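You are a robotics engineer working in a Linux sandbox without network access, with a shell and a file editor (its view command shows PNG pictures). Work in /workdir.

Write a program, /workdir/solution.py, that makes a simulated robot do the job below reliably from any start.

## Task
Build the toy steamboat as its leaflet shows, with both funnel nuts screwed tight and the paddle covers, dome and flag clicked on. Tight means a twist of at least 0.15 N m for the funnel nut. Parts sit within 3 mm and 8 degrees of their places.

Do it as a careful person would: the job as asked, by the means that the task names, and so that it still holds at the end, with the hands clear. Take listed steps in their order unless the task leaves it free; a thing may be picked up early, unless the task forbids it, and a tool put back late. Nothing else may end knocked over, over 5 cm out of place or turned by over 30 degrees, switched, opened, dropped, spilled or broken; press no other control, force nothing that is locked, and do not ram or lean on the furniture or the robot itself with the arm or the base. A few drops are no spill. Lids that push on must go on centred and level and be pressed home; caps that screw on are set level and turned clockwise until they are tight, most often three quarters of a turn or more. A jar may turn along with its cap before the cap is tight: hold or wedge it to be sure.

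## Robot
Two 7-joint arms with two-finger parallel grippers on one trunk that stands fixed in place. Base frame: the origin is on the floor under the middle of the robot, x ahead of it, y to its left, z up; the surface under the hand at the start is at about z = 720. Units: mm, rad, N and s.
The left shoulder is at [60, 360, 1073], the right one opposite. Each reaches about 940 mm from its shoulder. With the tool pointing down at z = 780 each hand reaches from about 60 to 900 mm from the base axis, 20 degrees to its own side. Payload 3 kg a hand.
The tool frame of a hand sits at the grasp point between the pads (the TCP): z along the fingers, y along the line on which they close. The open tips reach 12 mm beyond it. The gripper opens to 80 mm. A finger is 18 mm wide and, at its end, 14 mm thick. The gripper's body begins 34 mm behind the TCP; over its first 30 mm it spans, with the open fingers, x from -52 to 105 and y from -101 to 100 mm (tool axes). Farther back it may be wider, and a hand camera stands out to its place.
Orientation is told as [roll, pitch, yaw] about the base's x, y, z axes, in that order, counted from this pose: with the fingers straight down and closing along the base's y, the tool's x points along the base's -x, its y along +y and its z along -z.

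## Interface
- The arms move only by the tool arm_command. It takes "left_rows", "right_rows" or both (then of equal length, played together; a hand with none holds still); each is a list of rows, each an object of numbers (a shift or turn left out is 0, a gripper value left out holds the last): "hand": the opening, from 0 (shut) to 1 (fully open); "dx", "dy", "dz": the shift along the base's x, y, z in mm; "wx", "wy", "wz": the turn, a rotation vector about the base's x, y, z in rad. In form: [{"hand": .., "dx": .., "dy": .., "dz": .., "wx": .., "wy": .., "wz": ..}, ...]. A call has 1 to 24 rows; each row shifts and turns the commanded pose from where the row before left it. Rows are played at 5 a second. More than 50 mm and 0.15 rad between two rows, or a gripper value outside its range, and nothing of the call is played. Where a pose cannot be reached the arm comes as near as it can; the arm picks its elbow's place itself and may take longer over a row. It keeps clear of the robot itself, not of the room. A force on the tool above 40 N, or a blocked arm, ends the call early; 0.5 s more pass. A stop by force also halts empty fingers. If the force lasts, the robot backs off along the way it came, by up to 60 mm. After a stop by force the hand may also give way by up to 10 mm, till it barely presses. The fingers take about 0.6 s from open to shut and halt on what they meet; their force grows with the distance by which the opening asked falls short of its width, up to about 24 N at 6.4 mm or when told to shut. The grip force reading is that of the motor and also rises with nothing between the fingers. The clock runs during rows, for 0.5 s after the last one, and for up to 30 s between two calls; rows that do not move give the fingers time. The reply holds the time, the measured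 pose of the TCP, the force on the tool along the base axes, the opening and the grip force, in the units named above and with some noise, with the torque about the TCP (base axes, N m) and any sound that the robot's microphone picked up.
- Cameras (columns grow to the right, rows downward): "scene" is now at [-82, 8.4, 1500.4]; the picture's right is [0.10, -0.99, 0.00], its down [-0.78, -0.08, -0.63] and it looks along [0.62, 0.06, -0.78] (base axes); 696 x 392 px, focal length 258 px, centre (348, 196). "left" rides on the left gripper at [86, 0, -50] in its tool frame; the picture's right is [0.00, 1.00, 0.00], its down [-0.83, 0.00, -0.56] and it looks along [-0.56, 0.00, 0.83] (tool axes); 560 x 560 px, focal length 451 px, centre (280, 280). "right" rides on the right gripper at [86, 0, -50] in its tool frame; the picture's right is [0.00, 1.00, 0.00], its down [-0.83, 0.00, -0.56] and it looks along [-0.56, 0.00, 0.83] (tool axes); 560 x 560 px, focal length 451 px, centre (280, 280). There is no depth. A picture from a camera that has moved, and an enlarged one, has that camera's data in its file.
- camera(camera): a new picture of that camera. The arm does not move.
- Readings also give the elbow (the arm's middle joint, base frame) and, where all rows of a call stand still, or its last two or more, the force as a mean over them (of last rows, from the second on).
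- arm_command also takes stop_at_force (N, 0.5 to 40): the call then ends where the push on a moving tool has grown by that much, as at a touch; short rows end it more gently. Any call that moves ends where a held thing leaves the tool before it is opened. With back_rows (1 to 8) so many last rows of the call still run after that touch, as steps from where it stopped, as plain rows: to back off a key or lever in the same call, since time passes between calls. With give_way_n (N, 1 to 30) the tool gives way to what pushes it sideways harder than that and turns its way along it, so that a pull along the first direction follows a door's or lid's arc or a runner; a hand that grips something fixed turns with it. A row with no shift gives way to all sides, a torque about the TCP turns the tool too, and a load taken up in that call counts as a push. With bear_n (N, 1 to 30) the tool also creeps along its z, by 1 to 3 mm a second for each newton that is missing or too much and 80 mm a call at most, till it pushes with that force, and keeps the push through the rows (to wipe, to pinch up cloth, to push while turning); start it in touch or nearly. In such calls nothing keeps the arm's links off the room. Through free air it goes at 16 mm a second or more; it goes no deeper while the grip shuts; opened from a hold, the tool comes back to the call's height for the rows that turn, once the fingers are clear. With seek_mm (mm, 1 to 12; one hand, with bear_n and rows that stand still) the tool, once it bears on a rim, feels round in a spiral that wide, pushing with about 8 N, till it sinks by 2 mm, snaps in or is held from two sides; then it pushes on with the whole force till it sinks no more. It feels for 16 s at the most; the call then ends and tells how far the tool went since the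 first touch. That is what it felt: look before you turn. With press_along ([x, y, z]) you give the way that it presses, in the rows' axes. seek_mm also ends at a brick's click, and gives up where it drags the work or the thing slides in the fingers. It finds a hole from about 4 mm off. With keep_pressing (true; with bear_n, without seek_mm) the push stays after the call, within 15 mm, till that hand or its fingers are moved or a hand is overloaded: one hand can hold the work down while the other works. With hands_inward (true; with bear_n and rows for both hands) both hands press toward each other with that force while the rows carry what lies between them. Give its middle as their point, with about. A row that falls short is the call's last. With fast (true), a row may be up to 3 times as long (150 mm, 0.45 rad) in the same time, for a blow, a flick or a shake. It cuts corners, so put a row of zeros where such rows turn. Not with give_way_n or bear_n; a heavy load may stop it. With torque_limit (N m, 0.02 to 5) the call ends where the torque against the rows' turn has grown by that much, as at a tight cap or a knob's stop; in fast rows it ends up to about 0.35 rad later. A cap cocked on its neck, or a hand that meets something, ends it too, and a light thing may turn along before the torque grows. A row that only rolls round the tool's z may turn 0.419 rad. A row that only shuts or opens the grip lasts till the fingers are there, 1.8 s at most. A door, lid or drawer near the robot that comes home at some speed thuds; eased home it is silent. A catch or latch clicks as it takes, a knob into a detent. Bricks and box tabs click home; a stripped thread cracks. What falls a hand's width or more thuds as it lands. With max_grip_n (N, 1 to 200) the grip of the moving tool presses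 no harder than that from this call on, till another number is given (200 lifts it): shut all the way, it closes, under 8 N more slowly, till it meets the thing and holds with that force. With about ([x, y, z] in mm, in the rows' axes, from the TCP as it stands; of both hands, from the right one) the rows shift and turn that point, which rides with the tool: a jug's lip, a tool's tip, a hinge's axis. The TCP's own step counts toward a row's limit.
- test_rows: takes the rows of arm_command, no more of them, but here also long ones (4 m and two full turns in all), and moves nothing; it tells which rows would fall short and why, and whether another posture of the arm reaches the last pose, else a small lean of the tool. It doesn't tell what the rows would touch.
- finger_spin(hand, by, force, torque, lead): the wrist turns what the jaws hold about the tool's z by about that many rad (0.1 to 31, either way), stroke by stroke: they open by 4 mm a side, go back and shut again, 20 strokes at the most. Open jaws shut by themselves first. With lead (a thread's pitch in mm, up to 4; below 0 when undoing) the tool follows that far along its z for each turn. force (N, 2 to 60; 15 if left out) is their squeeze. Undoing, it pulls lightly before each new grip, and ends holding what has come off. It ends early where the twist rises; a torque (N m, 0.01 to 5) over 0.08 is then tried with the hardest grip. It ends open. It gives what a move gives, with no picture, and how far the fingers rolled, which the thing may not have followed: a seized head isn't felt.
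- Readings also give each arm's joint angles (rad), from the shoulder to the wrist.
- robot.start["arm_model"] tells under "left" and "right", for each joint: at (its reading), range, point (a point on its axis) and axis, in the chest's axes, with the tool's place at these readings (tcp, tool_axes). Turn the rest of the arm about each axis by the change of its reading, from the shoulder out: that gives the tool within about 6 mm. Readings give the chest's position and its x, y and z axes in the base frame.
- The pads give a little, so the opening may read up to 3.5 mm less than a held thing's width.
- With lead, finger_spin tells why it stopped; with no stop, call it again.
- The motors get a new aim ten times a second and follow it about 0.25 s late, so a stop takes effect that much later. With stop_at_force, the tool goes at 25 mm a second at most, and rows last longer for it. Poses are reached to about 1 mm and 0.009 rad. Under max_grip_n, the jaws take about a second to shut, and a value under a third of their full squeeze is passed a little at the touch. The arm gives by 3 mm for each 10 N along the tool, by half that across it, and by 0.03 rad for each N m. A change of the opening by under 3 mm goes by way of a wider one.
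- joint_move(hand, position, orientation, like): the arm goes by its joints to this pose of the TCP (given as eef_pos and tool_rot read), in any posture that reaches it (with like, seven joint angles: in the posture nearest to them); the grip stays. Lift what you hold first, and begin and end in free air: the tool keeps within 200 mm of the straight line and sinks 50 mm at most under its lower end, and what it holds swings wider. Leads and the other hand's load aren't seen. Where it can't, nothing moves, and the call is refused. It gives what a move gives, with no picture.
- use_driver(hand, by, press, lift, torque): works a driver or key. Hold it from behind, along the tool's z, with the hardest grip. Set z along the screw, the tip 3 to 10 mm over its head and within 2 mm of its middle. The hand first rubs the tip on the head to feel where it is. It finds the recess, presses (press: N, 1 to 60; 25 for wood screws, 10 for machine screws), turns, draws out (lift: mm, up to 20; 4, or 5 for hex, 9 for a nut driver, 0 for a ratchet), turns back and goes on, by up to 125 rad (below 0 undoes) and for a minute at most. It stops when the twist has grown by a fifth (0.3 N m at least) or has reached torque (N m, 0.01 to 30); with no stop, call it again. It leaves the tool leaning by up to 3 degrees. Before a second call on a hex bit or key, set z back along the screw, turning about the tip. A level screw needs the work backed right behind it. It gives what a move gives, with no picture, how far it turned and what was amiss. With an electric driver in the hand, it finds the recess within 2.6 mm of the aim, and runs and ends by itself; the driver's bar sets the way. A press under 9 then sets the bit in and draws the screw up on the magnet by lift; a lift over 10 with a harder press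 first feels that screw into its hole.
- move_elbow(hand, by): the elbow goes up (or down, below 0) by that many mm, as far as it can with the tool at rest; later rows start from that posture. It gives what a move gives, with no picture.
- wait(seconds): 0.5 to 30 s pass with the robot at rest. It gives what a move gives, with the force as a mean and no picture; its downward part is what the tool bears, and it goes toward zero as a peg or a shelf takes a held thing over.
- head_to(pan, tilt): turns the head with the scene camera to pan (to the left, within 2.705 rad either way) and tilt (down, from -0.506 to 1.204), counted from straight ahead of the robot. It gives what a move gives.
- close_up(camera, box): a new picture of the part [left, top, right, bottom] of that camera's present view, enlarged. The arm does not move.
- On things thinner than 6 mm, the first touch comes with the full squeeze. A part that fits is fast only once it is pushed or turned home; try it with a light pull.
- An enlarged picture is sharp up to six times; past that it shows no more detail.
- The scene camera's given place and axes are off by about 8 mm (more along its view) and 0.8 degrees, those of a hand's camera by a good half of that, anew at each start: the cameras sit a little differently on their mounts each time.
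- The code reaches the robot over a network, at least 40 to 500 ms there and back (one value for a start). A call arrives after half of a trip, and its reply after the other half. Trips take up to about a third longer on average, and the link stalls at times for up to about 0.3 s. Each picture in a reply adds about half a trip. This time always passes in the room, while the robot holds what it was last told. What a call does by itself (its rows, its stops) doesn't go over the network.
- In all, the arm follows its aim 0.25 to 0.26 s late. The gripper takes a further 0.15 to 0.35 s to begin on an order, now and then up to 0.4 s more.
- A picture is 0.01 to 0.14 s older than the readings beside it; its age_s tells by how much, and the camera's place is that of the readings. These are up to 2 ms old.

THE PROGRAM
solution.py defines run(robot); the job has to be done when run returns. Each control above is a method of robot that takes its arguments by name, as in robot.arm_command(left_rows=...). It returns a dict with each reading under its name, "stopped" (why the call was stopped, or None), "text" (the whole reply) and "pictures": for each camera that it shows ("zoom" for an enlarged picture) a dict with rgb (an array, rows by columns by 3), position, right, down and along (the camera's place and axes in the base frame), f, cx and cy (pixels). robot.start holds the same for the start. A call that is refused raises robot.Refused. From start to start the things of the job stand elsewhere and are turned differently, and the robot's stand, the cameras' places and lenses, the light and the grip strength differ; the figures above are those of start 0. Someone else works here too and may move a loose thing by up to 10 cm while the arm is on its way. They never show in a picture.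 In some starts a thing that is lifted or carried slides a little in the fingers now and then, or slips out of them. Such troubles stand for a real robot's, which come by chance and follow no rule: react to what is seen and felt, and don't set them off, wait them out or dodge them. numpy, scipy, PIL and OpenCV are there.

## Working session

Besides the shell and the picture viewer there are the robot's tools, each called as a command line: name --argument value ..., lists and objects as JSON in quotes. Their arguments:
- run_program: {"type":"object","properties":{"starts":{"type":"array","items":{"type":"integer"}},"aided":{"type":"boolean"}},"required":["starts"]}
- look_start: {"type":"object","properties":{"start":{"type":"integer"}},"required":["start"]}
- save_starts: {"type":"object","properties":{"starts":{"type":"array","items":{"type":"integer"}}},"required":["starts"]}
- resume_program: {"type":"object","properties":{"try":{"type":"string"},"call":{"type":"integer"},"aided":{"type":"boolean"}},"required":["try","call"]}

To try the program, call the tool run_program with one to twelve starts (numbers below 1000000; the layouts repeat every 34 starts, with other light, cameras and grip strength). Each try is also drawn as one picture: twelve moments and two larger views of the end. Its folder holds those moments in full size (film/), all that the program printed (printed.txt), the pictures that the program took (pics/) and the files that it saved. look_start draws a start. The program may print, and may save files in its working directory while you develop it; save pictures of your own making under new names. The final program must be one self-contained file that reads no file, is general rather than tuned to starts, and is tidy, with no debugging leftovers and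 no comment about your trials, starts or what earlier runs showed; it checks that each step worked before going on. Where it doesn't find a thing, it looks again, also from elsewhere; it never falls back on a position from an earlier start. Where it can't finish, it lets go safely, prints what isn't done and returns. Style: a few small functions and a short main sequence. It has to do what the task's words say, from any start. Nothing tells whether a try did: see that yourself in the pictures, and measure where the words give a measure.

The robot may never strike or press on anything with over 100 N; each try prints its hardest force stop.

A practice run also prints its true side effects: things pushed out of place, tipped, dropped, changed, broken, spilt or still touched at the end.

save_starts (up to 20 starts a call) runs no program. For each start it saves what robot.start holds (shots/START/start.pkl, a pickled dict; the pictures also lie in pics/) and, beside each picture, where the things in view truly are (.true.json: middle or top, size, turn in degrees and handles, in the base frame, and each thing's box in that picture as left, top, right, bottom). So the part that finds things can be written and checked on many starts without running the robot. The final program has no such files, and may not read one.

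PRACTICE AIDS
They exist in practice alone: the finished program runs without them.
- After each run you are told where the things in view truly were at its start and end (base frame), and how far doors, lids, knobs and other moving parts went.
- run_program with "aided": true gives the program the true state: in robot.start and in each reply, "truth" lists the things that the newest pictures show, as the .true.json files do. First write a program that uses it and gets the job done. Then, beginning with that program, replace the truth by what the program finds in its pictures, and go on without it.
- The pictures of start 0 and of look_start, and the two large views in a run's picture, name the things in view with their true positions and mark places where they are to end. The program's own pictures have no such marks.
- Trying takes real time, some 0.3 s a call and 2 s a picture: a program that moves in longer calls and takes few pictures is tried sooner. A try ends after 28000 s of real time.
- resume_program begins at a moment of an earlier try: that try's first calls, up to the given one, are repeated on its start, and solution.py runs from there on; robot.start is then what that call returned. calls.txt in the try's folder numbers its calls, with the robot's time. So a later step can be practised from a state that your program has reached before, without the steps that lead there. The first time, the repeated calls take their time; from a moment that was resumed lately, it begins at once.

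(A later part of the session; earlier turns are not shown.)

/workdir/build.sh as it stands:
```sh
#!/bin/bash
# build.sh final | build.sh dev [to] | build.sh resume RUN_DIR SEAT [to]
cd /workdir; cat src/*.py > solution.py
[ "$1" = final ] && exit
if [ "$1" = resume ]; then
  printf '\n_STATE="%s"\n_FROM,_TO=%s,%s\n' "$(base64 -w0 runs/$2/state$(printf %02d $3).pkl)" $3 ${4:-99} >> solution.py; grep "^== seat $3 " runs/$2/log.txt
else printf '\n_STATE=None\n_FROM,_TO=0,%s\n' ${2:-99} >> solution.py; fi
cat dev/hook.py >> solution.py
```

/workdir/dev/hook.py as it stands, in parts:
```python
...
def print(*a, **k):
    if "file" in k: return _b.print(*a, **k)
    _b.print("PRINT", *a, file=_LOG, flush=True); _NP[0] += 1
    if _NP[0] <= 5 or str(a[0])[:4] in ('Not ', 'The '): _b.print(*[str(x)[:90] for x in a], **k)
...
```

```bash
cd /workdir; export OMP_NUM_THREADS=1; sed -n 1,30p dev/mock.py | cut -c1-220; tail -n 8 dev/mock.py | cut -c1-200; grep "part \[" /tmp/mock5/log.txt | head -5 | cut -c1-150
```

```text
"""Offline smoke test: python dev/mock.py [seed] [first last] ; runs solution.py (dev build) on a crude kinematic world in /tmp/mock."""
import os,sys,pickle,time,glob
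os.environ['OMP_NUM_THREADS']='1'
seed=int(sys.argv[1]) if len(sys.argv)>1 else 0
os.makedirs('/tmp/mock%d'%seed,exist_ok=True); os.chdir('/tmp/mock%d'%seed); [os.remove(f) for f in glob.glob('*')]
exec(open('/workdir/solution.py').read())
if len(sys.argv)>3: _FROM,_TO=int(sys.argv[2]),int(sys.argv[3])
TROUBLE=os.environ.get('TROUBLE','')
rng=np.random.default_rng(seed)
COL=dict(yellow=(225,170,40),orange=(225,110,35),brown=(105,62,36),red=(180,45,45),green=(30,100,50),blue=(60,100,180),teal=(70,135,170),purple=(115,60,150),black=(35,35,35),white=(235,233,228),paper=(220,218,210),steel=
F=shift(628,95.5,764.4)@turn('z',-90); CAM=CAMERA_IN_HAND@turn('x',180)@turn('z',-90)
KINDS={k.name:k for k in SEARCH_ORDER}
TAB=Shape(box(-520,560,-290,380,TABLE-5,TABLE,'wood'))
class Mock:
    class Refused(Exception): pass
    def __init__(s):
        s.parts=[[KINDS[n],T] for n,T in pickle.load(open('/workdir/dev/parts0.pkl','rb'))]
        for p in s.parts:
            if p[0] is WHEEL: p[1]=min(WHEEL.homes,key=lambda h:norm((h-p[1])[:3,3]))
            elif p[0] is COVER and p[1][0,3]>-260: p[1]=shift(-190,-20,BOARD)
            elif p[0] is NUT and p[1][2,2]<.95: p[1]=shift(160,-130,BOARD)
            elif p[0] is BUOYS[1]: p[1]=shift(437,-186,TABLE)
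            if 'lie' in TROUBLE and p[0] in (BALLAST,FUNNEL,HOUSE,DUCK,FLAG): p[1]=s.lay(p[0],p[1][:2,3]+[0,30*(p[1][1,3]<-240)])
        s.hand={'left':shift(592,315,981),'right':shift(521,-120,1013)}; s.open={'left':80,'right':80}; s.held={}; s.t=0; s.fast=set()
        st=pickle.load(open('/workdir/shots/0/start.pkl','rb')); s.start=s.reply()
        s.head=pose((-82,0,1500),np.array([[0,-1,0],[-np.sin(.8),0,-np.cos(.8)],[np.cos(.8),0,-np.sin(.8)]]).T)
    def lay(s,k,xy):
        R=turn('zxz',(rng.choice([90,270]) if k.spins else 0,90,rng.uniform(0,360))); c=apply(R,k.shape.corners); m=apply(R,k.shape.middle)
        return shift(xy[0]-m[0],xy[1]-m[1],floor_under(np.array([[*xy,0]]))[0]-c[:,2].min())@R
    def reply(s,stopped=None,text=''):
                z=np.float32(nn[0]/f)*((x+.5)/2-np.float32(c[0]))+np.float32(nn[1]/f)*((y+.5)/2-np.float32(c[1]))+np.float32(nn[2]); Zs=Z[lo[1]:hi[1],lo[0]:hi[0]]
                mask&=z>Zs; Zs[mask]=z[mask]; im[lo[1]:hi[1],lo[0]:hi[0]][mask]=np.array(COL[pt])*(.72+.28*n[2]+.08*n[0])
        rgb=cv2.resize(im,tuple(size),interpolation=cv2.INTER_AREA)
        return dict(rgb=rgb,position=T[:3,3]+(name!='scene')*np.array([1,.5,-1]),right=T[:3,0],down=T[:3,1],along=T[:3,2],f=f,cx=c[0],cy=c[1])
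    def camera(s,camera): return dict(pictures={camera:s.render(camera)})
    def close_up(s,camera,box): return dict(pictures={'zoom':s.render(camera,box)})
m=Mock(); t=time.time(); run(m)
print('mock: %.0fs real, %.0fs sim; not seated:'%(time.time()-t,m.t),[p[0].name for p in m.parts if not m.seat(p) or abs(m.over(p))>1])
   #55 58s l 12 part [-0.0 0.0 28.0 | 0.0 0.0 -0] F[0. 0. 0.] o26.8  q[0. 0. 1. 0. 0. 0. 0.]  
   #57 60s l 5 part [-0.1 0.0 11.0 | 0.0 -0.0 -0] F[0. 0. 0.] o26.8 stop=5  
   #79 82s l 11 part [-0.1 66.0 40.2 | 90.0 0.0 0] F[0. 0. 0.] o15.7  q[0. 0. 1. 0. 0. 0. 0.]  
   #81 84s l 4 part [-0.1 66.0 27.2 | 90.0 0.0 0] F[0. 0. 0.] o15.7 stop=5  
   #82 87s l 15 part [-0.1 66.0 -5.9 | 90.0 0.0 0] F[0. 0. 0.] o15.7 stop=5 q[0. 0. 0. 0. 0. 0. 0.] force 
```

```bash
cd /workdir; export OMP_NUM_THREADS=1; ./build.sh dev; echo '_TORTURE = [521.0]' >> solution.py
TROUBLE= timeout 560 python dev/mock.py 5 0 1 2>&1 | tail -n 5 | cut -c1-200;  grep -h "PRINT\|BAD\|LOST\|MOCK\|Error\|TEST" /tmp/mock5/log.txt | cut -c1-160
./build.sh dev; cat >> solution.py <<'E'
_SPANS = {521.0: [11, 12, 13, 14, 15, 16], 531.8: [11, 12, 13, 14, 15, 17], 598.7: [0, 1, 3, 5, 6, 7, 9], 518.3: [0, 2, 4, 11, 12, 14],
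          621.5: [1, 3, 5, 6, 13, 15], 561.6: [0, 4, 7, 11, 13, 14, 15, 18]}
_SPANS[561.6] = [0, 4, 11, 13, 14, 15, 18]
_TORTURE = list(_SPANS)
E
```

```text
the left arm did not arrive: test drop
the ballast slipped out of the fingers
Not done: paddle wheel, paddle wheel, paddle cover, paddle cover, cabin, roof, funnel, fun
mock: 100s real, 96s sim; not seated: ['cabin', 'roof', 'wheelhouse', 'paddle cover', 'paddle cover', 'paddle wheel', 'paddle wh
TEST DROP ballast
PRINT the left arm did not arrive: test drop
PRINT the ballast slipped out of the fingers
PRINT Not done: paddle wheel, paddle wheel, paddle cover, paddle cover, cabin, roof, funnel, funnel, funnel nut, funnel nut, wheelhouse, duck, mast, dome, flag,
PRINT mock: 100s real, 96s sim; not seated: ['cabin', 'roof', 'wheelhouse', 'paddle cover', 'paddle cover', 'paddle wheel', 'paddle wheel', 'dome', 'funnel', 'f
```

run_program --starts '[11,13,10,19,1,2]'

```text
start 11: the program ran to its end; ended at 63 s after 31 calls; force stops 0; side effects: none; picture: runs/020_start11/film.png
truly, at the start (base frame, mm): ballast weight middle [825.0, -157.0, 731.0], turned -176.0 degrees; steamboat cabin middle [495.0, 115.0, 743.0], turned -88.0 degrees; cabin roof middle [411.0, 110.0, 741.0], turned -90.0 degrees; steamboat funnel middle [412.0, 491.0, 737.0], turned -47.0 degrees; paddle wheel middle [500.0, 356.0, 759.0], turned -90.0 degrees; steamboat funnel middle [678.0, 437.0, 737.0], turned 42.0 degrees; paddle wheel middle [420.0, 356.0, 759.0], turned -90.0 degrees; steamboat wheelhouse middle [480.0, 222.0, 753.0], turned -57.0 degrees; steamboat mast middle [680.0, -140.0, 768.0], turned -90.0 degrees; orange lifebuoy middle [605.0, -262.0, 725.0], turned 133.0 degrees; white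 lifebuoy middle [568.0, -92.0, 734.0], turned -106.0 degrees; purple lifebuoy middle [560.0, -177.0, 734.0], turned 168.0 degrees; duck captain middle [544.0, -296.0, 741.0], turned -11.0 degrees; funnel nut middle [669.0, -98.0, 736.0], turned 133.0 degrees; paddle cover middle [514.0, 475.0, 732.0], turned -21.0 degrees; funnel nut middle [368.0, 211.0, 732.0], turned 81.0 degrees
truly, at the end (base frame, mm): ballast weight middle [825.0, -157.0, 731.0], turned -176.0 degrees; steamboat cabin middle [495.0, 115.0, 743.0], turned -88.0 degrees; cabin roof middle [411.0, 110.0, 741.0], turned -90.0 degrees; steamboat funnel middle [412.0, 491.0, 737.0], turned -47.0 degrees; paddle wheel middle [500.0, 356.0, 759.0], turned -90.0 degrees; steamboat funnel middle [678.0, 437.0, 737.0], turned 42.0 degrees; paddle wheel middle [420.0, 356.0, 759.0], turned -90.0 degrees; steamboat wheelhouse middle [480.0, 222.0, 753.0], turned -57.0 degrees; steamboat mast middle [680.0, -140.0, 768.0], turned -90.0 degrees; orange lifebuoy middle [605.0, -262.0, 725.0], turned 133.0 degrees; white lifebuoy middle [568.0, -92.0, 734.0], turned -106.0 degrees; purple lifebuoy middle [560.0, -177.0, 734.0], turned 168.0 degrees; duck captain middle [544.0, -296.0, 741.0], turned -11.0 degrees; funnel nut middle [669.0, -98.0, 736.0], turned 133.0 degrees; paddle cover middle [514.0, 475.0, 732.0], turned -21.0 degrees; funnel nut middle [368.0, 211.0, 732.0], turned 81.0 degrees
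the right arm does not reach that far
Not done: ballast, paddle wheel, paddle wheel, paddle cover, paddle cover, cabin, roof, fu

start 13: the program ran to its end; ended at 1239 s after 826 calls; force stops 0; side effects: none; picture: runs/020_start13/film.png
truly, at the start (base frame, mm): ballast weight middle [660.0, -401.0, 731.0], turned 143.0 degrees; steamboat cabin middle [545.0, -35.0, 743.0], turned -88.0 degrees; cabin roof middle [461.0, -40.0, 741.0], turned -90.0 degrees; steamboat funnel middle [412.0, 291.0, 737.0], turned 63.0 degrees; paddle wheel middle [550.0, 206.0, 759.0], turned -90.0 degrees; steamboat funnel middle [407.0, 111.0, 737.0], turned 9.0 degrees; paddle wheel middle [470.0, 206.0, 759.0], turned -90.0 degrees; steamboat wheelhouse middle [690.0, 175.0, 753.0], turned -2.0 degrees; steamboat mast middle [730.0, -290.0, 768.0], turned -90.0 degrees; orange lifebuoy middle [419.0, -244.0, 731.0], turned -102.0 degrees; white lifebuoy middle [769.0, -331.0, 731.0], turned 105.0 degrees; purple lifebuoy middle [547.0, -139.0, 734.0], turned -152.0 degrees; duck captain middle [493.0, -243.0, 750.0], turned 142.0 degrees; funnel nut middle [491.0, -184.0, 736.0], turned -79.0 degrees; paddle cover middle [666.0, 311.0, 732.0], turned 172.0 degrees; funnel nut middle [545.0, -263.0, 736.0], turned 81.0 degrees
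truly, at the end (base frame, mm): ballast weight middle [660.0, -401.0, 731.0], turned 143.0 degrees; steamboat cabin middle [545.0, -35.0, 743.0], turned -88.0 degrees; cabin roof middle [461.0, -40.0, 741.0], turned -90.0 degrees; steamboat funnel middle [412.0, 291.0, 737.0], turned 63.0 degrees; paddle wheel middle [738.0, 209.0, 753.0], turned -31.0 degrees; steamboat funnel middle [407.0, 111.0, 737.0], turned 9.0 degrees; paddle wheel middle [470.0, 206.0, 759.0], turned -90.0 degrees; steamboat wheelhouse middle [679.0, -88.0, 789.0], turned -2.0 degrees; steamboat mast middle [678.0, -178.0, 804.0], turned -90.0 degrees; orange lifebuoy middle [419.0, -244.0, 731.0], turned -102.0 degrees; white lifebuoy middle [679.0, 77.0, 770.0], turned -136.0 degrees; purple lifebuoy middle [547.0, -139.0, 734.0], turned -152.0 degrees; duck captain middle [679.0, -136.0, 786.0], turned -90.0 degrees; funnel nut middle [491.0, -184.0, 736.0], turned -79.0 degrees; paddle cover middle [666.0, 311.0, 732.0], turned 172.0 degrees; funnel nut middle [545.0, -263.0, 736.0], turned 81.0 degrees
the left arm did not arrive: test drop
the wheelhouse slipped out of the fingers
the right arm did not arrive: test drop
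the duck slipped out of the fingers
the right arm did not arrive: test drop
FAILED 15
Not done: ballast, paddle wheel, paddle wheel, paddle cover, paddle cover, cabin, roof, fu

start 10: the program ran to its end; ended at 1462 s after 698 calls; force stops 0; side effects: none; picture: runs/020_start10/film.png
truly, at the start (base frame, mm): ballast weight middle [254.0, 109.0, 734.0], turned 95.0 degrees; steamboat cabin middle [328.0, -175.0, 743.0], turned 178.0 degrees; cabin roof middle [311.0, 10.0, 741.0], turned -90.0 degrees; steamboat funnel middle [445.0, 399.0, 737.0], turned -113.0 degrees; paddle wheel middle [400.0, 256.0, 759.0], turned -90.0 degrees; steamboat funnel middle [297.0, 169.0, 746.0], turned 64.0 degrees; paddle wheel middle [320.0, 256.0, 759.0], turned -90.0 degrees; steamboat wheelhouse middle [332.0, 108.0, 753.0], turned -41.0 degrees; steamboat mast middle [580.0, -240.0, 768.0], turned -90.0 degrees; orange lifebuoy middle [468.0, -188.0, 734.0], turned 51.0 degrees; white lifebuoy middle [277.0, -249.0, 733.0], turned -60.0 degrees; purple lifebuoy middle [471.0, -358.0, 725.0], turned -28.0 degrees; duck captain middle [365.0, -109.0, 750.0], turned -99.0 degrees; funnel nut middle [390.0, -42.0, 736.0], turned 106.0 degrees; paddle cover middle [480.0, 261.0, 741.0], turned 131.0 degrees; funnel nut middle [460.0, -267.0, 736.0], turned -149.0 degrees
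truly, at the end (base frame, mm): steamboat cabin middle [529.0, 44.0, 779.0], turned 91.0 degrees; cabin roof middle [529.0, 44.0, 797.0], turned -89.0 degrees; steamboat funnel middle [445.0, 399.0, 737.0], turned -113.0 degrees; steamboat funnel middle [529.0, 72.0, 818.0], turned 62.0 degrees; paddle wheel middle [320.0, 256.0, 759.0], turned -90.0 degrees; steamboat wheelhouse middle [332.0, 108.0, 753.0], turned -41.0 degrees; steamboat mast middle [580.0, -240.0, 768.0], turned -90.0 degrees; orange lifebuoy middle [468.0, -188.0, 734.0], turned 51.0 degrees; white lifebuoy middle [276.0, -249.0, 733.0], turned -59.0 degrees; purple lifebuoy middle [471.0, -358.0, 725.0], turned -28.0 degrees; duck captain middle [365.0, -109.0, 750.0], turned -99.0 degrees; funnel nut middle [528.0, 73.0, 841.0], turned 90.0 degrees; paddle cover middle [595.0, 45.0, 777.0], turned 91.0 degrees; funnel nut middle [460.0, -267.0, 736.0], turned -149.0 degrees; paddle cover middle [540.0, 194.0, 744.0], turned -164.0 degrees; wheelhouse dome middle [392.0, -241.0, 738.0], turned 161.0 degrees
the ballast slipped out of the fingers
the left arm did not arrive: test drop
the ballast slipped out of the fingers
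the left arm did not arrive: test drop
the paddle wheel slipped out of the fingers
Not done: paddle wheel, paddle cover, funnel, funnel nut, wheelhouse, duck, mast, dome, fl

start 19: the program ran to its end; ended at 762 s after 452 calls; force stops 0; side effects: none; picture: runs/020_start19/film.png
truly, at the start (base frame, mm): ballast weight middle [483.0, -409.0, 731.0], turned -84.0 degrees; steamboat cabin middle [495.0, -35.0, 743.0], turned -88.0 degrees; cabin roof middle [411.0, -40.0, 741.0], turned -90.0 degrees; steamboat funnel middle [364.0, -129.0, 737.0], turned 155.0 degrees; paddle wheel middle [500.0, 206.0, 759.0], turned -90.0 degrees; steamboat funnel middle [469.0, 88.0, 746.0], turned -161.0 degrees; paddle wheel middle [420.0, 206.0, 759.0], turned -90.0 degrees; steamboat wheelhouse middle [552.0, 321.0, 739.0], turned 6.0 degrees; steamboat mast middle [680.0, -290.0, 768.0], turned -90.0 degrees; orange lifebuoy middle [574.0, -289.0, 734.0], turned -86.0 degrees; white lifebuoy middle [583.0, -406.0, 725.0], turned -98.0 degrees; purple lifebuoy middle [376.0, -306.0, 733.0], turned -70.0 degrees; duck captain middle [631.0, -368.0, 733.0], turned 164.0 degrees; funnel nut middle [506.0, -337.0, 733.0], turned 72.0 degrees; paddle cover middle [501.0, 338.0, 732.0], turned -95.0 degrees; funnel nut middle [384.0, 63.0, 736.0], turned -3.0 degrees
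truly, at the end (base frame, mm): ballast weight middle [629.0, -6.0, 776.0], turned -64.0 degrees; steamboat cabin middle [495.0, -35.0, 743.0], turned -88.0 degrees; cabin roof middle [411.0, -40.0, 741.0], turned -90.0 degrees; steamboat funnel middle [364.0, -129.0, 737.0], turned 155.0 degrees; steamboat funnel middle [469.0, 88.0, 746.0], turned -161.0 degrees; paddle wheel middle [420.0, 206.0, 759.0], turned -90.0 degrees; steamboat wheelhouse middle [630.0, -89.0, 789.0], turned 40.0 degrees; steamboat mast middle [680.0, -290.0, 768.0], turned -90.0 degrees; orange lifebuoy middle [574.0, -289.0, 734.0], turned -86.0 degrees; white lifebuoy middle [583.0, -406.0, 725.0], turned -98.0 degrees; purple lifebuoy middle [376.0, -306.0, 733.0], turned -70.0 degrees; duck captain middle [629.0, -139.0, 786.0], turned -89.0 degrees; funnel nut middle [506.0, -337.0, 733.0], turned 72.0 degrees; paddle cover middle [501.0, 338.0, 732.0], turned -95.0 degrees; funnel nut middle [384.0, 63.0, 736.0], turned -3.0 degrees; paddle cover middle [563.0, -6.0, 777.0], turned -90.0 degrees
the right arm did not arrive: test drop
the ballast slipped out of the fingers
the left arm did not arrive: test drop
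the paddle wheel slipped out of the fingers
the left arm did not arrive: test drop
Not done: paddle wheel, paddle cover, cabin, roof, funnel, funnel, funnel nut, funnel nut,

start 1: the program ran to its end; ended at 1839 s after 1143 calls; force stops 0; side effects: none; picture: runs/020_start1/film.png
truly, at the start (base frame, mm): ballast weight middle [624.0, -136.0, 740.0], turned 21.0 degrees; steamboat cabin middle [445.0, 65.0, 743.0], turned -88.0 degrees; cabin roof middle [361.0, 60.0, 741.0], turned -90.0 degrees; steamboat funnel middle [413.0, 171.0, 746.0], turned -30.0 degrees; paddle wheel middle [450.0, 306.0, 759.0], turned -90.0 degrees; steamboat funnel middle [316.0, 191.0, 737.0], turned 13.0 degrees; paddle wheel middle [370.0, 306.0, 759.0], turned -90.0 degrees; steamboat wheelhouse middle [550.0, 404.0, 744.0], turned -83.0 degrees; steamboat mast middle [630.0, -190.0, 768.0], turned -90.0 degrees; orange lifebuoy middle [517.0, -236.0, 732.0], turned 67.0 degrees; white lifebuoy middle [448.0, -49.0, 734.0], turned -138.0 degrees; purple lifebuoy middle [399.0, -110.0, 734.0], turned 90.0 degrees; duck captain middle [693.0, -230.0, 741.0], turned 105.0 degrees; funnel nut middle [313.0, -93.0, 727.0], turned -161.0 degrees; paddle cover middle [540.0, 295.0, 741.0], turned -86.0 degrees; funnel nut middle [448.0, -315.0, 727.0], turned 44.0 degrees
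truly, at the end (base frame, mm): ballast weight middle [624.0, -136.0, 740.0], turned 21.0 degrees; steamboat cabin middle [579.0, 93.0, 785.0], turned -91.0 degrees; cabin roof middle [419.0, 67.0, 733.0], turned -91.0 degrees; steamboat funnel middle [467.0, 195.0, 746.0], turned -10.0 degrees; paddle wheel middle [644.0, 92.0, 759.0], turned 90.0 degrees; steamboat funnel middle [316.0, 191.0, 737.0], turned 13.0 degrees; paddle wheel middle [370.0, 305.0, 759.0], turned -90.0 degrees; steamboat wheelhouse middle [550.0, 404.0, 744.0], turned -83.0 degrees; steamboat mast middle [578.0, -80.0, 804.0], turned -90.0 degrees; orange lifebuoy middle [517.0, -237.0, 732.0], turned 68.0 degrees; white lifebuoy middle [486.0, -86.0, 734.0], turned -139.0 degrees; purple lifebuoy middle [399.0, -110.0, 734.0], turned 90.0 degrees; duck captain middle [693.0, -230.0, 741.0], turned 105.0 degrees; funnel nut middle [313.0, -93.0, 727.0], turned -161.0 degrees; paddle cover middle [540.0, 295.0, 741.0], turned -86.0 degrees; funnel nut middle [448.0, -315.0, 727.0], turned 44.0 degrees
the left arm did not arrive: test drop
the paddle wheel slipped out of the fingers
the left arm did not arrive: test drop
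the paddle cover slipped out of the fingers
the left arm did not arrive: test drop
FAILED 5
FAILED 6
Not done: ballast, paddle wheel, paddle cover, cabin, roof, funnel, funnel, funnel nut, fu

start 2: the program ran to its end; ended at 828 s after 521 calls; force stops 0; side effects: none; picture: runs/020_start2/film.png
truly, at the start (base frame, mm): ballast weight middle [770.0, -241.0, 731.0], turned 48.0 degrees; steamboat cabin middle [417.0, 174.0, 743.0], turned 172.0 degrees; cabin roof middle [361.0, 10.0, 741.0], turned -90.0 degrees; steamboat funnel middle [307.0, -88.0, 737.0], turned 86.0 degrees; paddle wheel middle [450.0, 256.0, 759.0], turned -90.0 degrees; steamboat funnel middle [411.0, 334.0, 737.0], turned -3.0 degrees; paddle wheel middle [370.0, 256.0, 759.0], turned -90.0 degrees; steamboat wheelhouse middle [596.0, 283.0, 753.0], turned -7.0 degrees; steamboat mast middle [630.0, -240.0, 768.0], turned -90.0 degrees; orange lifebuoy middle [349.0, -150.0, 734.0], turned -138.0 degrees; white lifebuoy middle [443.0, -250.0, 734.0], turned -27.0 degrees; purple lifebuoy middle [552.0, -323.0, 725.0], turned 41.0 degrees; duck captain middle [440.0, -394.0, 741.0], turned -19.0 degrees; funnel nut middle [404.0, -81.0, 736.0], turned -78.0 degrees; paddle cover middle [513.0, 268.0, 741.0], turned 81.0 degrees; funnel nut middle [459.0, -190.0, 736.0], turned 91.0 degrees
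truly, at the end (base frame, mm): ballast weight middle [578.0, 46.0, 776.0], turned 126.0 degrees; steamboat cabin middle [417.0, 174.0, 743.0], turned 172.0 degrees; cabin roof middle [361.0, 10.0, 741.0], turned -90.0 degrees; steamboat funnel middle [307.0, -88.0, 737.0], turned 86.0 degrees; paddle wheel middle [450.0, 256.0, 759.0], turned -90.0 degrees; steamboat funnel middle [411.0, 334.0, 737.0], turned -3.0 degrees; paddle wheel middle [370.0, 256.0, 759.0], turned -90.0 degrees; steamboat wheelhouse middle [578.0, -37.0, 789.0], turned -69.0 degrees; steamboat mast middle [577.0, -128.0, 804.0], turned -90.0 degrees; orange lifebuoy middle [349.0, -150.0, 734.0], turned -138.0 degrees; white lifebuoy middle [443.0, -250.0, 734.0], turned -27.0 degrees; purple lifebuoy middle [578.0, 128.0, 770.0], turned 117.0 degrees; duck captain middle [440.0, -394.0, 741.0], turned -19.0 degrees; funnel nut middle [404.0, -81.0, 736.0], turned -78.0 degrees; paddle cover middle [512.0, 45.0, 777.0], turned 90.0 degrees; funnel nut middle [459.0, -190.0, 736.0], turned 91.0 degrees
the right arm did not arrive: test drop
the ballast slipped out of the fingers
the left arm did not arrive: test drop
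the paddle cover slipped out of the fingers
the left arm did not arrive: test drop
Not done: paddle wheel, paddle wheel, paddle cover, cabin, roof, funnel, funnel, funnel nu
```

```bash
cd /workdir; cat runs/020_start11/log.txt | cut -c1-250 | tail -n 20
```

```text
   #1 3s r 12 [597.8 -221.5 316.9 | 0.2 0.2 110] F[-0.8  0.8  0.7] o79.9  q[-0.  -0.6 -0.6  2.5 -0.3  1.1 -0.7]  
   #2 6s l 10 [-601.8 -219.5 315.2 | -0.1 -0.2 70] F[-0.  -0.9 -0.2] o80.0  q[-0.2 -0.5 -0.4  2.5 -0.2  1.1 -0.8]  
survey 0: cabin 30 -133 t0; roof 34 -217 t0; wheelhouse -76 -149 t0; cover -329 -114 t2; cover -172 36 t0; wheel -210 -208 t91; wheel -210 -128 t90; dome 275 -254 t27; funnel -345 -216 t0; funnel -291 50 t0; duck 443 -81 t0; nut 244 40 t0; mast 286 5
   #15 42s r 19 [50.0 -107.3 227.4 | 0.8 0.0 95] F[0.1 1.2 0.1] o79.9  q[ 0.5  0.4  0.3  1.7 -0.1  1.   0.8]  
   #18 46s r 15 [142.2 -21.3 162.5 | 2.8 15.6 170] F[ 0.3  0.1 -0.6] o79.9  q[ 0.1  0.5  0.5  1.9 -0.   0.6 -0.9]  
   #21 51s r 17 [50.5 36.9 233.3 | 13.8 -3.7 -105] F[ 0.8 -1.  -0.6] o79.9  q[ 0.3  0.7  0.5  1.3 -0.6  1.1 -1.9]  
   #23 test_rows right hand would fall short row 3, 4 (row 3: the arm is stretched; short by 31.0 mm and 0.384 rad; no clear posture reaches the last pose from here; it does with the to
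   #25 56s r 19 [149.3 -128.9 218.8 | 0.2 -0.0 135] F[ 0.  -0.5 -0.1] o79.9  q[ 0.3  0.2  0.3  2.1 -0.1  0.9 -0.1]  
   #26 58s r joint_move [150.1 -129.8 220.7 | 0.1 -0.1 135] F[-0.2  0.1  0.4] o79.9  q[ 1.   0.2 -0.4  2.1  0.1  0.9 -0.2]  
   #27 test_rows right hand would fall short row 2, 3 (row 2: the arm is stretched; short by 24.0 mm and 0.105 rad; no clear posture reaches the last pose from here; it does with the to
   #28 test_rows right hand would fall short row 2, 3 (row 2: the arm is stretched; short by 24.0 mm and 0.105 rad; no clear posture reaches the last pose from here; it does with the to
PRINT the right arm does not reach that far
   #30 60s r 3 [149.7 -129.8 220.3 | 0.0 -0.2 135] F[-1.  -0.8 -0.1] o79.9   
   #31 63s r joint_move [745.7 -264.7 312.0 | -1.0 -0.1 110] F[ 0.7 -0.6 -0.6] o79.9  q[-0.6 -0.5  0.   2.5  0.   1.1 -1. ]  
PRINT Not done: ballast, paddle wheel, paddle wheel, paddle cover, paddle cover, cabin, roof, funnel, funnel, funnel nut, funnel nut, wheelhouse, duck, mast, dome, flag, orange lifebuoy, white lifebuoy, purple lifebuoy
end cpu 30
```

```bash
cd /workdir; cat > dev/brief.py <<'E'
import sys,re
prev={}
for l in open('/workdir/runs/%s/log.txt'%sys.argv[1]):
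    l=l.rstrip()
    if l.startswith('   #') or l.startswith(' hull') or 'test drop' in l or 'slipped out' in l and 0: continue
    if l.startswith('survey'):
        head,body=l.split(': ',1); body,miss=body.split(' MISSING'); cur=[x.split() for x in body.split('; ') if x]
        ch=[' '.join(c) for c in cur if not any(p[0]==c[0] and abs(int(p[1])-int(c[1]))+abs(int(p[2])-int(c[2]))<8 and abs(int(p[3][1:])-int(c[3][1:]))<20 for p in prev)]
        if prev: l=head+': '+'; '.join(ch)+' MISS'+miss
        prev=cur
    if len(sys.argv)<3 and (l.startswith(' in hand') or l.startswith(' plan') or l.startswith('leaflet') or l.startswith(' refit') and 'LOST' not in l): continue
    print(l[:190])
E
python dev/brief.py 020_start13; python dev/brief.py 020_start10
```

```text
survey 0: cabin 30 -133 t0; roof 34 -217 t0; wheelhouse -179 11 t0; cover -83 -206 t0; cover -315 -12 t0; wheel -211 -128 t90; wheel -211 -208 t90; dome 319 -233 t0; funnel -116 -271 t0; fun
== seat 11 wheelhouse after call 40 cpu 28
TEST DROP wheelhouse
PRINT the wheelhouse slipped out of the fingers
survey 2: wheelhouse -163 17 t0 MISS []
 INSPECT wheelhouse OK off [0.  0.5 0.1] astray 0.18 sup 0.45 sc 0.62 0.39 img 5
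== seat 12 duck after call 93 cpu 59
TEST DROP duck
PRINT the duck slipped out of the fingers
survey 7: duck 234 -181 t0 MISS []
 INSPECT duck OK off [0.1 0.4 1.3] astray 0.50 sup 0.50 sc 0.71 0.74 img 10
== seat 13 mast after call 149 cpu 85
 INSPECT mast OK off [ 0.1 -0.3  0.4] astray 0.19 sup 0.52 sc 0.33 0.53 img 13
== seat 14 dome after call 179 cpu 91
TEST DROP dome
PRINT the dome slipped out of the fingers
survey 15: dome 272 -184 t0 MISS []
 INSPECT dome OK off [0.1 0.1 0.2] astray 0.09 sup 0.57 sc 0.83 0.71 img 18
== seat 15 flag after call 237 cpu 110
FAILED seat 15
== seat 17 white lifebuoy after call 660 cpu 185
TEST DROP white lifebuoy
PRINT the white lifebuoy slipped out of the fingers
survey 51: wheel -213 60 t89; white 273 77 t0; flag -211 -30 t87 MISS []
 INSPECT white lifebuoy BAD [-81.2 0.4 0.4 | 0.0 0.0 151] off [ 1.6 -0.2 -4.6] astray 2.99 sup 0.29 sc 0.12 0.24 img 54
PRINT the white lifebuoy does not sit right
survey 55: white -81 0 t0 MISS []
 INSPECT white lifebuoy BAD [-82.0 0.7 0.6 | -4.7 -8.6 29] off [ -0.9   0.4 -10.4] astray 3.87 sup 0.39 sc 0.52 0.58 img 59
PRINT the white lifebuoy does not sit right
survey 60:  MISS []
 INSPECT white lifebuoy OK off [ 0.1 -0.1 -5.3] astray 4.67 sup 0.30 sc 0.23 0.47 img 64
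PRINT Not done: ballast, paddle wheel, paddle wheel, paddle cover, paddle cover, cabin, roof, funnel, funnel, funnel nut, funnel nut, flag, orange lifebuoy, purple lifebuoy
end cpu 272
survey 0: cabin 220 -200 t0; roof 34 -217 t0; wheelhouse -63 -196 t0; cover -203 172 t0; cover -215 -47 t0; wheel -211 -128 t90; wheel -211 -208 t90; dome 286 -136 t0; funnel -124 -231 t0; f
== seat 0 ballast after call 40 cpu 24
 refit ballast LOST [-65.2 -264.1 -30.2 | 90.5 6.6 5] moved 0.0 sup 0.19 sc 0.22 0.00 img 1
 refit ballast LOST [-66.8 -263.1 -30.4 | 89.5 9.2 8] moved 0.0 sup 0.25 sc 0.39 0.00 img 3
PRINT the ballast slipped out of the fingers
survey 6: ballast -218 46 t0 MISS []
TEST DROP ballast
PRINT the ballast slipped out of the fingers
survey 8: ballast -192 42 t0 MISS []
 INSPECT ballast OK off [-0.3 -0.4  0.6] astray 0.28 sup 0.56 sc 0.57 0.82 img 11
== seat 1 paddle wheel after call 180 cpu 151
TEST DROP paddle wheel
PRINT the paddle wheel slipped out of the fingers
survey 13: wheel -197 -84 t14 MISS []
 INSPECT paddle wheel OK off [-0.  -0.9  1. ] astray 0.52 sup 0.61 sc 0.51 0.44 img 18
== seat 3 paddle cover after call 263 cpu 192
PRINT the hand met something on its way to the paddle cover
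survey 20:  MISS []
TEST DROP paddle cover
PRINT the paddle cover slipped out of the fingers
survey 23:  MISS ['paddle cover']
 INSPECT paddle cover OK off [-0.1  0.3  1. ] astray 0.40 sup 0.66 sc 0.35 0.88 img 26
== seat 5 cabin after call 374 cpu 245
TEST DROP cabin
PRINT the cabin slipped out of the fingers
survey 28: cabin 196 -179 t0 MISS ['paddle cover']
PRINT the hand met something on its way to the cabin
survey 30:  MISS ['paddle cover']
PRINT the hand met something on its way to the cabin
survey 32: cover -140 -283 t32; white 293 -251 t0 MISS []
 INSPECT cabin OK off [0.1 0.4 0.6] astray 0.28 sup 0.61 sc 0.77 0.81 img 35
== seat 6 roof after call 496 cpu 337
TEST DROP roof
PRINT the roof slipped out of the fingers
survey 37: roof 24 -160 t0; white 294 -252 t35 MISS []
 INSPECT roof OK off [-0.2 -0.1  0.8] astray 0.31 sup 0.74 sc 0.87 0.85 img 41
== seat 7 funnel after call 561 cpu 370
TEST DROP funnel
PRINT the funnel slipped out of the fingers
survey 43: cover -71 -238 t156; funnel -117 -211 t0 MISS []
 INSPECT funnel OK off [ 0.3 -0.4  0.8] astray 0.35 sup 0.68 sc 0.80 0.80 img 46
== seat 9 funnel nut after call 631 cpu 399
TEST DROP funnel nut
PRINT the funnel nut slipped out of the fingers
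survey 48:  MISS []
 INSPECT funnel nut OK off [-0.3 -0.1  0.6] astray 0.25 sup 0.58 sc 0.84 0.77 img 51
PRINT Not done: paddle wheel, paddle cover, funnel, funnel nut, wheelhouse, duck, mast, dome, flag, orange lifebuoy, white lifebuoy, purple lifebuoy
end cpu 426
```

```bash
cd /workdir; python dev/brief.py 020_start13 v | sed -n '/seat 15/,/seat 17/p' | cut -c1-170
```

```text
== seat 15 flag after call 237 cpu 110
 plan flag seat  NONE 0.3s
 plan flag aside  right take [258.2 113.4 -22.8 | -13.0 14.8 101] put [-195.0 -37.5 -11.1 | 29.4 17.0 120] w16 1.0s
 refit flag  [255.7 101.9 -36.8 | -88.9 -13.7 -3] moved 2.1 sup 0.53 sc 0.84 0.85 img 19
 plan flag seat  NONE 0.1s
 plan flag aside  right take [256.7 115.0 -23.3 | -15.3 12.9 101] put [-194.9 -37.5 -11.2 | 29.4 17.0 120] w16 1.1s
 plan flag seat  NONE 0.2s
 plan flag aside  left take [-195.4 -36.3 -13.4 | 29.1 16.9 -60] put [-210.7 28.8 -16.6 | -0.0 -58.0 180] w16 1.2s
 refit flag  [-196.1 -34.6 -27.5 | -81.1 -39.0 14] moved 5.1 sup 0.60 sc 0.84 0.86 img 20
 plan flag seat  NONE 0.0s
 plan flag aside  NONE 0.1s
 plan flag aside ['paddle wheel'] NONE 0.1s
 plan flag aside ['paddle cover'] NONE 0.1s
 plan flag aside ['paddle wheel'] NONE 0.1s
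 plan paddle wheel aside  left take [-211.1 -128.4 16.6 | 0.4 0.0 1] put [-226.9 38.0 5.1 | 33.8 -19.5 60] w16 1.0s
 refit paddle wheel  [-210.7 -128.3 -5.8 | 90.0 -0.3 -10] moved 0.6 sup 0.59 sc 0.76 0.80 img 21
 plan paddle wheel aside  left take [-210.7 -128.3 16.2 | 0.0 -0.0 -0] put [-226.9 38.0 5.1 | 33.8 -19.5 60] w16 0.9s
 plan flag seat  NONE 0.0s
 plan flag aside  NONE 0.1s
 refit flag  [-196.8 -34.4 -28.0 | -81.0 -39.1 13] moved 1.3 sup 0.60 sc 0.87 0.87 img 22
 plan flag seat  NONE 0.0s
 plan flag aside  NONE 0.1s
 plan flag aside ['paddle wheel'] NONE 0.1s
 plan flag aside ['paddle cover'] NONE 0.1s
 plan flag aside ['paddle wheel'] NONE 0.1s
 plan paddle wheel aside  left take [-222.5 47.0 9.8 | 2.7 -1.3 60] put [-183.8 47.8 9.4 | 2.0 -3.5 30] w16 0.5s
 refit paddle wheel  [-222.4 48.2 -11.5 | 45.4 77.7 96] moved 3.0 sup 0.60 sc 0.81 0.82 img 23
 plan paddle wheel aside  left take [-220.3 51.7 10.0 | -2.6 1.5 60] put [-219.1 51.5 9.9 | 2.6 -1.5 60] w16 0.4s
 plan flag seat  NONE 0.1s
 plan flag aside  NONE 0.1s
 refit flag  [-196.9 -34.6 -28.3 | -81.1 -39.0 12] moved 1.4 sup 0.59 sc 0.92 0.89 img 24
 plan flag seat  NONE 0.0s
 plan flag aside  NONE 0.1s
 plan flag aside ['paddle wheel'] NONE 0.1s
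 plan flag aside ['paddle cover'] NONE 0.1s
 plan flag aside ['paddle wheel'] NONE 0.1s
 plan paddle wheel aside  left take [-217.5 54.0 10.4 | -2.6 1.5 60] put [-178.8 50.7 9.9 | 2.0 -3.5 30] w16 0.3s
 refit paddle wheel  [-218.8 51.6 -11.7 | 45.9 77.4 105] moved 1.4 sup 0.57 sc 0.80 0.87 img 25
 plan paddle wheel aside  left take [-216.8 55.1 9.8 | -2.6 1.5 59] put [-218.4 52.8 9.7 | -0.9 0.5 60] w16 0.5s
 plan flag seat  NONE 0.0s
 plan flag aside  NONE 0.1s
 refit flag  [-196.9 -34.5 -28.0 | -81.2 -38.9 12] moved 1.4 sup 0.58 sc 0.90 0.88 img 26
 plan flag seat  NONE 0.1s
 plan flag aside  left take [-200.1 -21.9 -11.6 | -17.3 5.8 -63] put [-212.6 -23.0 -15.4 | -29.0 -50.2 150] w16 0.5s
 refit flag  [-195.9 -34.9 -28.3 | -81.4 -38.5 14] moved 1.5 sup 0.55 sc 0.84 0.87 img 27
 plan flag seat  NONE 0.0s
 plan flag aside  NONE 0.1s
 plan flag aside ['paddle wheel'] NONE 0.1s
 plan flag aside ['paddle cover'] NONE 0.1s
 plan flag aside ['paddle wheel'] NONE 0.1s
 plan paddle wheel aside  left take [-159.9 50.8 10.1 | 0.0 0.0 30] put [-167.1 45.9 8.5 | 11.0 -19.1 30] w16 0.2s
 refit paddle wheel  [-159.8 50.6 -11.4 | 78.6 43.8 50] moved 0.6 sup 0.58 sc 0.86 0.85 img 28
 plan paddle wheel aside  left take [-159.8 50.6 10.6 | 0.0 0.0 29] put [-167.7 45.5 8.2 | 12.0 -20.8 30] w16 0.1s
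 plan flag seat  NONE 0.1s
 plan flag aside  NONE 0.2s
 refit flag  [-197.1 -34.7 -28.2 | -81.1 -39.0 12] moved 1.9 sup 0.60 sc 0.91 0.90 img 29
 plan flag seat  NONE 0.1s
 plan flag aside  NONE 0.1s
 plan flag aside ['paddle wheel'] NONE 0.1s
 plan flag aside ['paddle cover'] NONE 0.1s
 plan flag aside ['paddle wheel'] NONE 0.2s
 plan paddle wheel aside  left take [-163.2 48.3 10.3 | 1.5 -2.6 30] put [-164.8 47.2 9.2 | 3.5 -6.1 30] w16 0.6s
 refit paddle wheel  [-158.7 50.5 -11.7 | 78.1 44.7 62] moved 1.1 sup 0.54 sc 0.86 0.65 img 30
 plan paddle wheel aside  left take [-162.2 48.5 9.8 | 1.5 -2.6 30] put [-183.5 48.0 9.5 | 1.5 -2.6 30] w16 0.3s
 plan flag seat  NONE 0.0s
 plan flag aside  NONE 0.1s
 refit flag  [-196.7 -34.5 -28.2 | -81.1 -39.0 12] moved 1.5 sup 0.61 sc 0.91 0.89 img 31
 plan flag seat  NONE 0.1s
 plan flag aside  NONE 0.1s
 plan flag aside ['paddle wheel'] NONE 0.1s
 plan flag aside ['paddle cover'] NONE 0.1s
 plan flag aside ['paddle wheel'] NONE 0.1s
 plan paddle wheel aside  left take [-160.7 49.6 11.0 | 0.1 0.0 30] put [-169.2 44.7 7.2 | 14.5 -25.1 30] w16 0.4s
 refit paddle wheel  [-150.7 54.2 -10.6 | 78.6 43.8 83] moved 11.0 sup 0.57 sc 0.79 0.79 img 32
 plan paddle wheel aside  left take [-150.7 54.2 11.4 | 0.0 0.0 29] put [-167.1 45.9 8.5 | 11.0 -19.1 30] w16 0.5s
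 plan flag seat  NONE 0.0s
 plan flag aside  NONE 0.1s
 refit flag  [-197.1 -34.7 -28.0 | -81.1 -39.1 12] moved 1.3 sup 0.59 sc 0.90 0.88 img 33
 plan flag seat  NONE 0.1s
 plan flag aside  NONE 0.1s
 plan flag aside ['paddle wheel'] NONE 0.1s
 plan flag aside ['paddle cover'] NONE 0.1s
 plan flag aside ['paddle wheel'] NONE 0.1s
 plan paddle wheel aside  left take [-163.6 48.1 11.0 | 1.4 -2.6 30] put [-183.8 47.8 9.4 | 2.0 -3.5 30] w16 0.3s
 refit paddle wheel  [-157.6 51.6 -11.4 | 78.4 44.2 50] moved 3.0 sup 0.60 sc 0.84 0.78 img 34
 plan paddle wheel aside  left take [-161.1 49.6 10.1 | 1.5 -2.6 29] put [-165.4 46.9 9.0 | 4.5 -7.8 30] w16 0.3s
 plan flag seat  NONE 0.1s
 plan flag aside  NONE 0.1s
 refit flag  [-196.9 -34.7 -28.0 | -81.0 -39.1 12] moved 1.2 sup 0.60 sc 0.91 0.89 img 35
 plan flag seat  NONE 0.0s
 plan flag aside  NONE 0.1s
 plan flag aside ['paddle wheel'] NONE 0.1s
 plan flag aside ['paddle cover'] NONE 0.1s
 plan flag aside ['paddle wheel'] NONE 0.1s
 plan paddle wheel aside  left take [-160.4 50.3 10.9 | 0.2 0.1 30] put [-170.7 43.8 6.3 | 17.0 -29.4 30] w16 0.4s
 refit paddle wheel  [-177.8 40.2 -11.5 | 78.6 43.9 80] moved 20.2 sup 0.56 sc 0.83 0.82 img 36
 plan paddle wheel aside  left take [-177.8 40.2 10.5 | 0.0 0.0 29] put [-167.7 45.5 8.2 | 12.0 -20.8 30] w16 0.1s
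 refit paddle wheel  [-177.9 40.2 -10.8 | 78.5 44.0 83] moved 0.7 sup 0.58 sc 0.88 0.77 img 37
 plan paddle wheel aside  left take [-174.4 42.2 10.7 | -1.5 2.6 29] put [-178.1 51.1 9.9 | 1.0 -1.7 30] w16 0.5s
 plan flag seat  NONE 0.0s
 plan flag aside  NONE 0.1s
 refit flag  [-196.9 -34.6 -28.2 | -81.2 -38.9 12] moved 1.4 sup 0.60 sc 0.91 0.89 img 38
 plan flag seat  NONE 0.1s
 plan flag aside  left take [-200.1 -22.0 -11.6 | -17.3 5.8 -63] put [-212.6 -23.0 -15.4 | -29.0 -50.2 150] w16 0.5s
 refit flag  [-195.9 -34.7 -28.0 | -81.4 -38.5 14] moved 1.3 sup 0.55 sc 0.85 0.87 img 39
 plan flag seat  NONE 0.0s
 plan flag aside  NONE 0.1s
 plan flag aside ['paddle wheel'] NONE 0.1s
 plan flag aside ['paddle cover'] NONE 0.1s
 plan flag aside ['paddle wheel'] NONE 0.1s
 plan paddle wheel aside  left take [-159.7 49.7 11.2 | -0.1 -0.1 30] put [-171.2 43.5 5.9 | 18.0 -31.2 30] w16 0.8s
 refit paddle wheel  [-164.0 46.9 -10.9 | 78.3 44.3 58] moved 5.2 sup 0.52 sc 0.89 0.68 img 40
 plan paddle wheel aside  left take [-167.6 44.9 10.7 | 1.5 -2.6 29] put [-164.1 47.6 9.3 | 2.5 -4.3 30] w16 0.5s
 plan flag seat  NONE 0.0s
 plan flag aside  NONE 0.1s
 refit flag  [-196.8 -34.6 -28.3 | -81.1 -39.1 12] moved 1.8 sup 0.59 sc 0.91 0.89 img 41
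 plan flag seat  NONE 0.1s
 plan flag aside  NONE 0.1s
 plan flag aside ['paddle wheel'] NONE 0.2s
 plan flag aside ['paddle cover'] NONE 0.1s
 plan flag aside ['paddle wheel'] NONE 0.1s
 plan paddle wheel aside  left take [-162.4 47.5 10.7 | 1.6 -2.6 30] put [-165.1 47.0 9.1 | 4.0 -6.9 30] w16 0.6s
 refit paddle wheel  [-159.3 49.0 -10.8 | 78.6 43.8 47] moved 0.7 sup 0.50 sc 0.83 0.60 img 42
 plan paddle wheel aside  left take [-162.9 47.0 10.7 | 1.5 -2.6 29] put [-165.1 47.0 9.1 | 4.0 -6.9 30] w16 0.3s
 plan flag seat  NONE 0.0s
 plan flag aside  NONE 0.1s
 refit flag  [-197.0 -34.5 -28.1 | -81.0 -39.2 12] moved 1.3 sup 0.60 sc 0.92 0.90 img 43
 plan flag seat  NONE 0.1s
 plan flag aside  NONE 0.1s
 plan flag aside ['paddle wheel'] NONE 0.1s
 plan flag aside ['paddle cover'] NONE 0.1s
 plan flag aside ['paddle wheel'] NONE 0.1s
 plan paddle wheel aside  left take [-164.3 48.7 10.6 | 1.6 -2.6 30] put [-164.8 47.2 9.2 | 3.5 -6.1 30] w16 0.6s
 refit paddle wheel  [-159.6 51.8 -11.7 | 78.3 44.4 75] moved 1.8 sup 0.58 sc 0.84 0.80 img 44
 plan paddle wheel aside  left take [-159.6 51.8 10.3 | 0.0 0.0 30] put [-168.6 45.0 7.6 | 13.5 -23.4 30] w16 0.5s
 plan flag seat  NONE 0.0s
 plan flag aside  NONE 0.1s
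 refit flag  [-196.8 -34.7 -27.9 | -81.5 -38.1 10] moved 1.4 sup 0.53 sc 0.87 0.86 img 45
 plan flag seat  NONE 0.1s
 plan flag aside  left take [-200.1 -22.1 -12.1 | -16.9 5.2 -64] put [-212.0 -23.7 -15.7 | -29.0 -50.2 150] w16 1.2s
 refit flag  [-195.8 -34.7 -28.2 | -81.2 -38.8 14] moved 1.6 sup 0.56 sc 0.87 0.87 img 46
 plan flag seat  NONE 0.0s
 plan flag aside  NONE 0.1s
 plan flag aside ['paddle wheel'] NONE 0.1s
 plan flag aside ['paddle cover'] NONE 0.1s
 plan flag aside ['paddle wheel'] NONE 0.1s
 plan paddle wheel aside  left take [-160.5 49.5 10.5 | 0.1 0.0 30] put [-171.5 43.4 5.6 | 18.5 -32.0 30] w16 0.7s
 refit paddle wheel  [-158.6 50.4 -11.5 | 78.5 44.1 49] moved 2.0 sup 0.55 sc 0.84 0.78 img 47
 plan paddle wheel aside  left take [-158.6 50.4 10.5 | 0.0 0.0 29] put [-164.9 47.2 9.3 | 7.5 -13.0 30] w16 0.1s
 plan flag seat  NONE 0.0s
 plan flag aside  NONE 0.1s
 refit flag  [-196.9 -34.6 -28.3 | -81.2 -38.9 12] moved 1.8 sup 0.59 sc 0.91 0.89 img 48
 plan flag seat  NONE 0.1s
 plan flag aside  NONE 0.1s
 plan flag aside ['paddle wheel'] NONE 0.1s
 plan flag aside ['paddle cover'] NONE 0.1s
 plan flag aside ['paddle wheel'] NONE 0.1s
 plan paddle wheel aside  left take [-163.5 48.1 10.9 | 1.2 -2.7 30] put [-164.1 47.6 9.3 | 2.5 -4.3 30] w16 0.3s
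 refit paddle wheel  [-166.2 46.1 -10.7 | 78.0 44.9 42] moved 7.3 sup 0.53 sc 0.81 0.61 img 49
 plan paddle wheel aside  left take [-169.7 44.1 10.8 | 1.5 -2.6 30] put [-165.4 46.9 9.0 | 4.5 -7.8 30] w16 0.6s
FAILED seat 15
== seat 17 white lifebuoy after call 660 cpu 185
```

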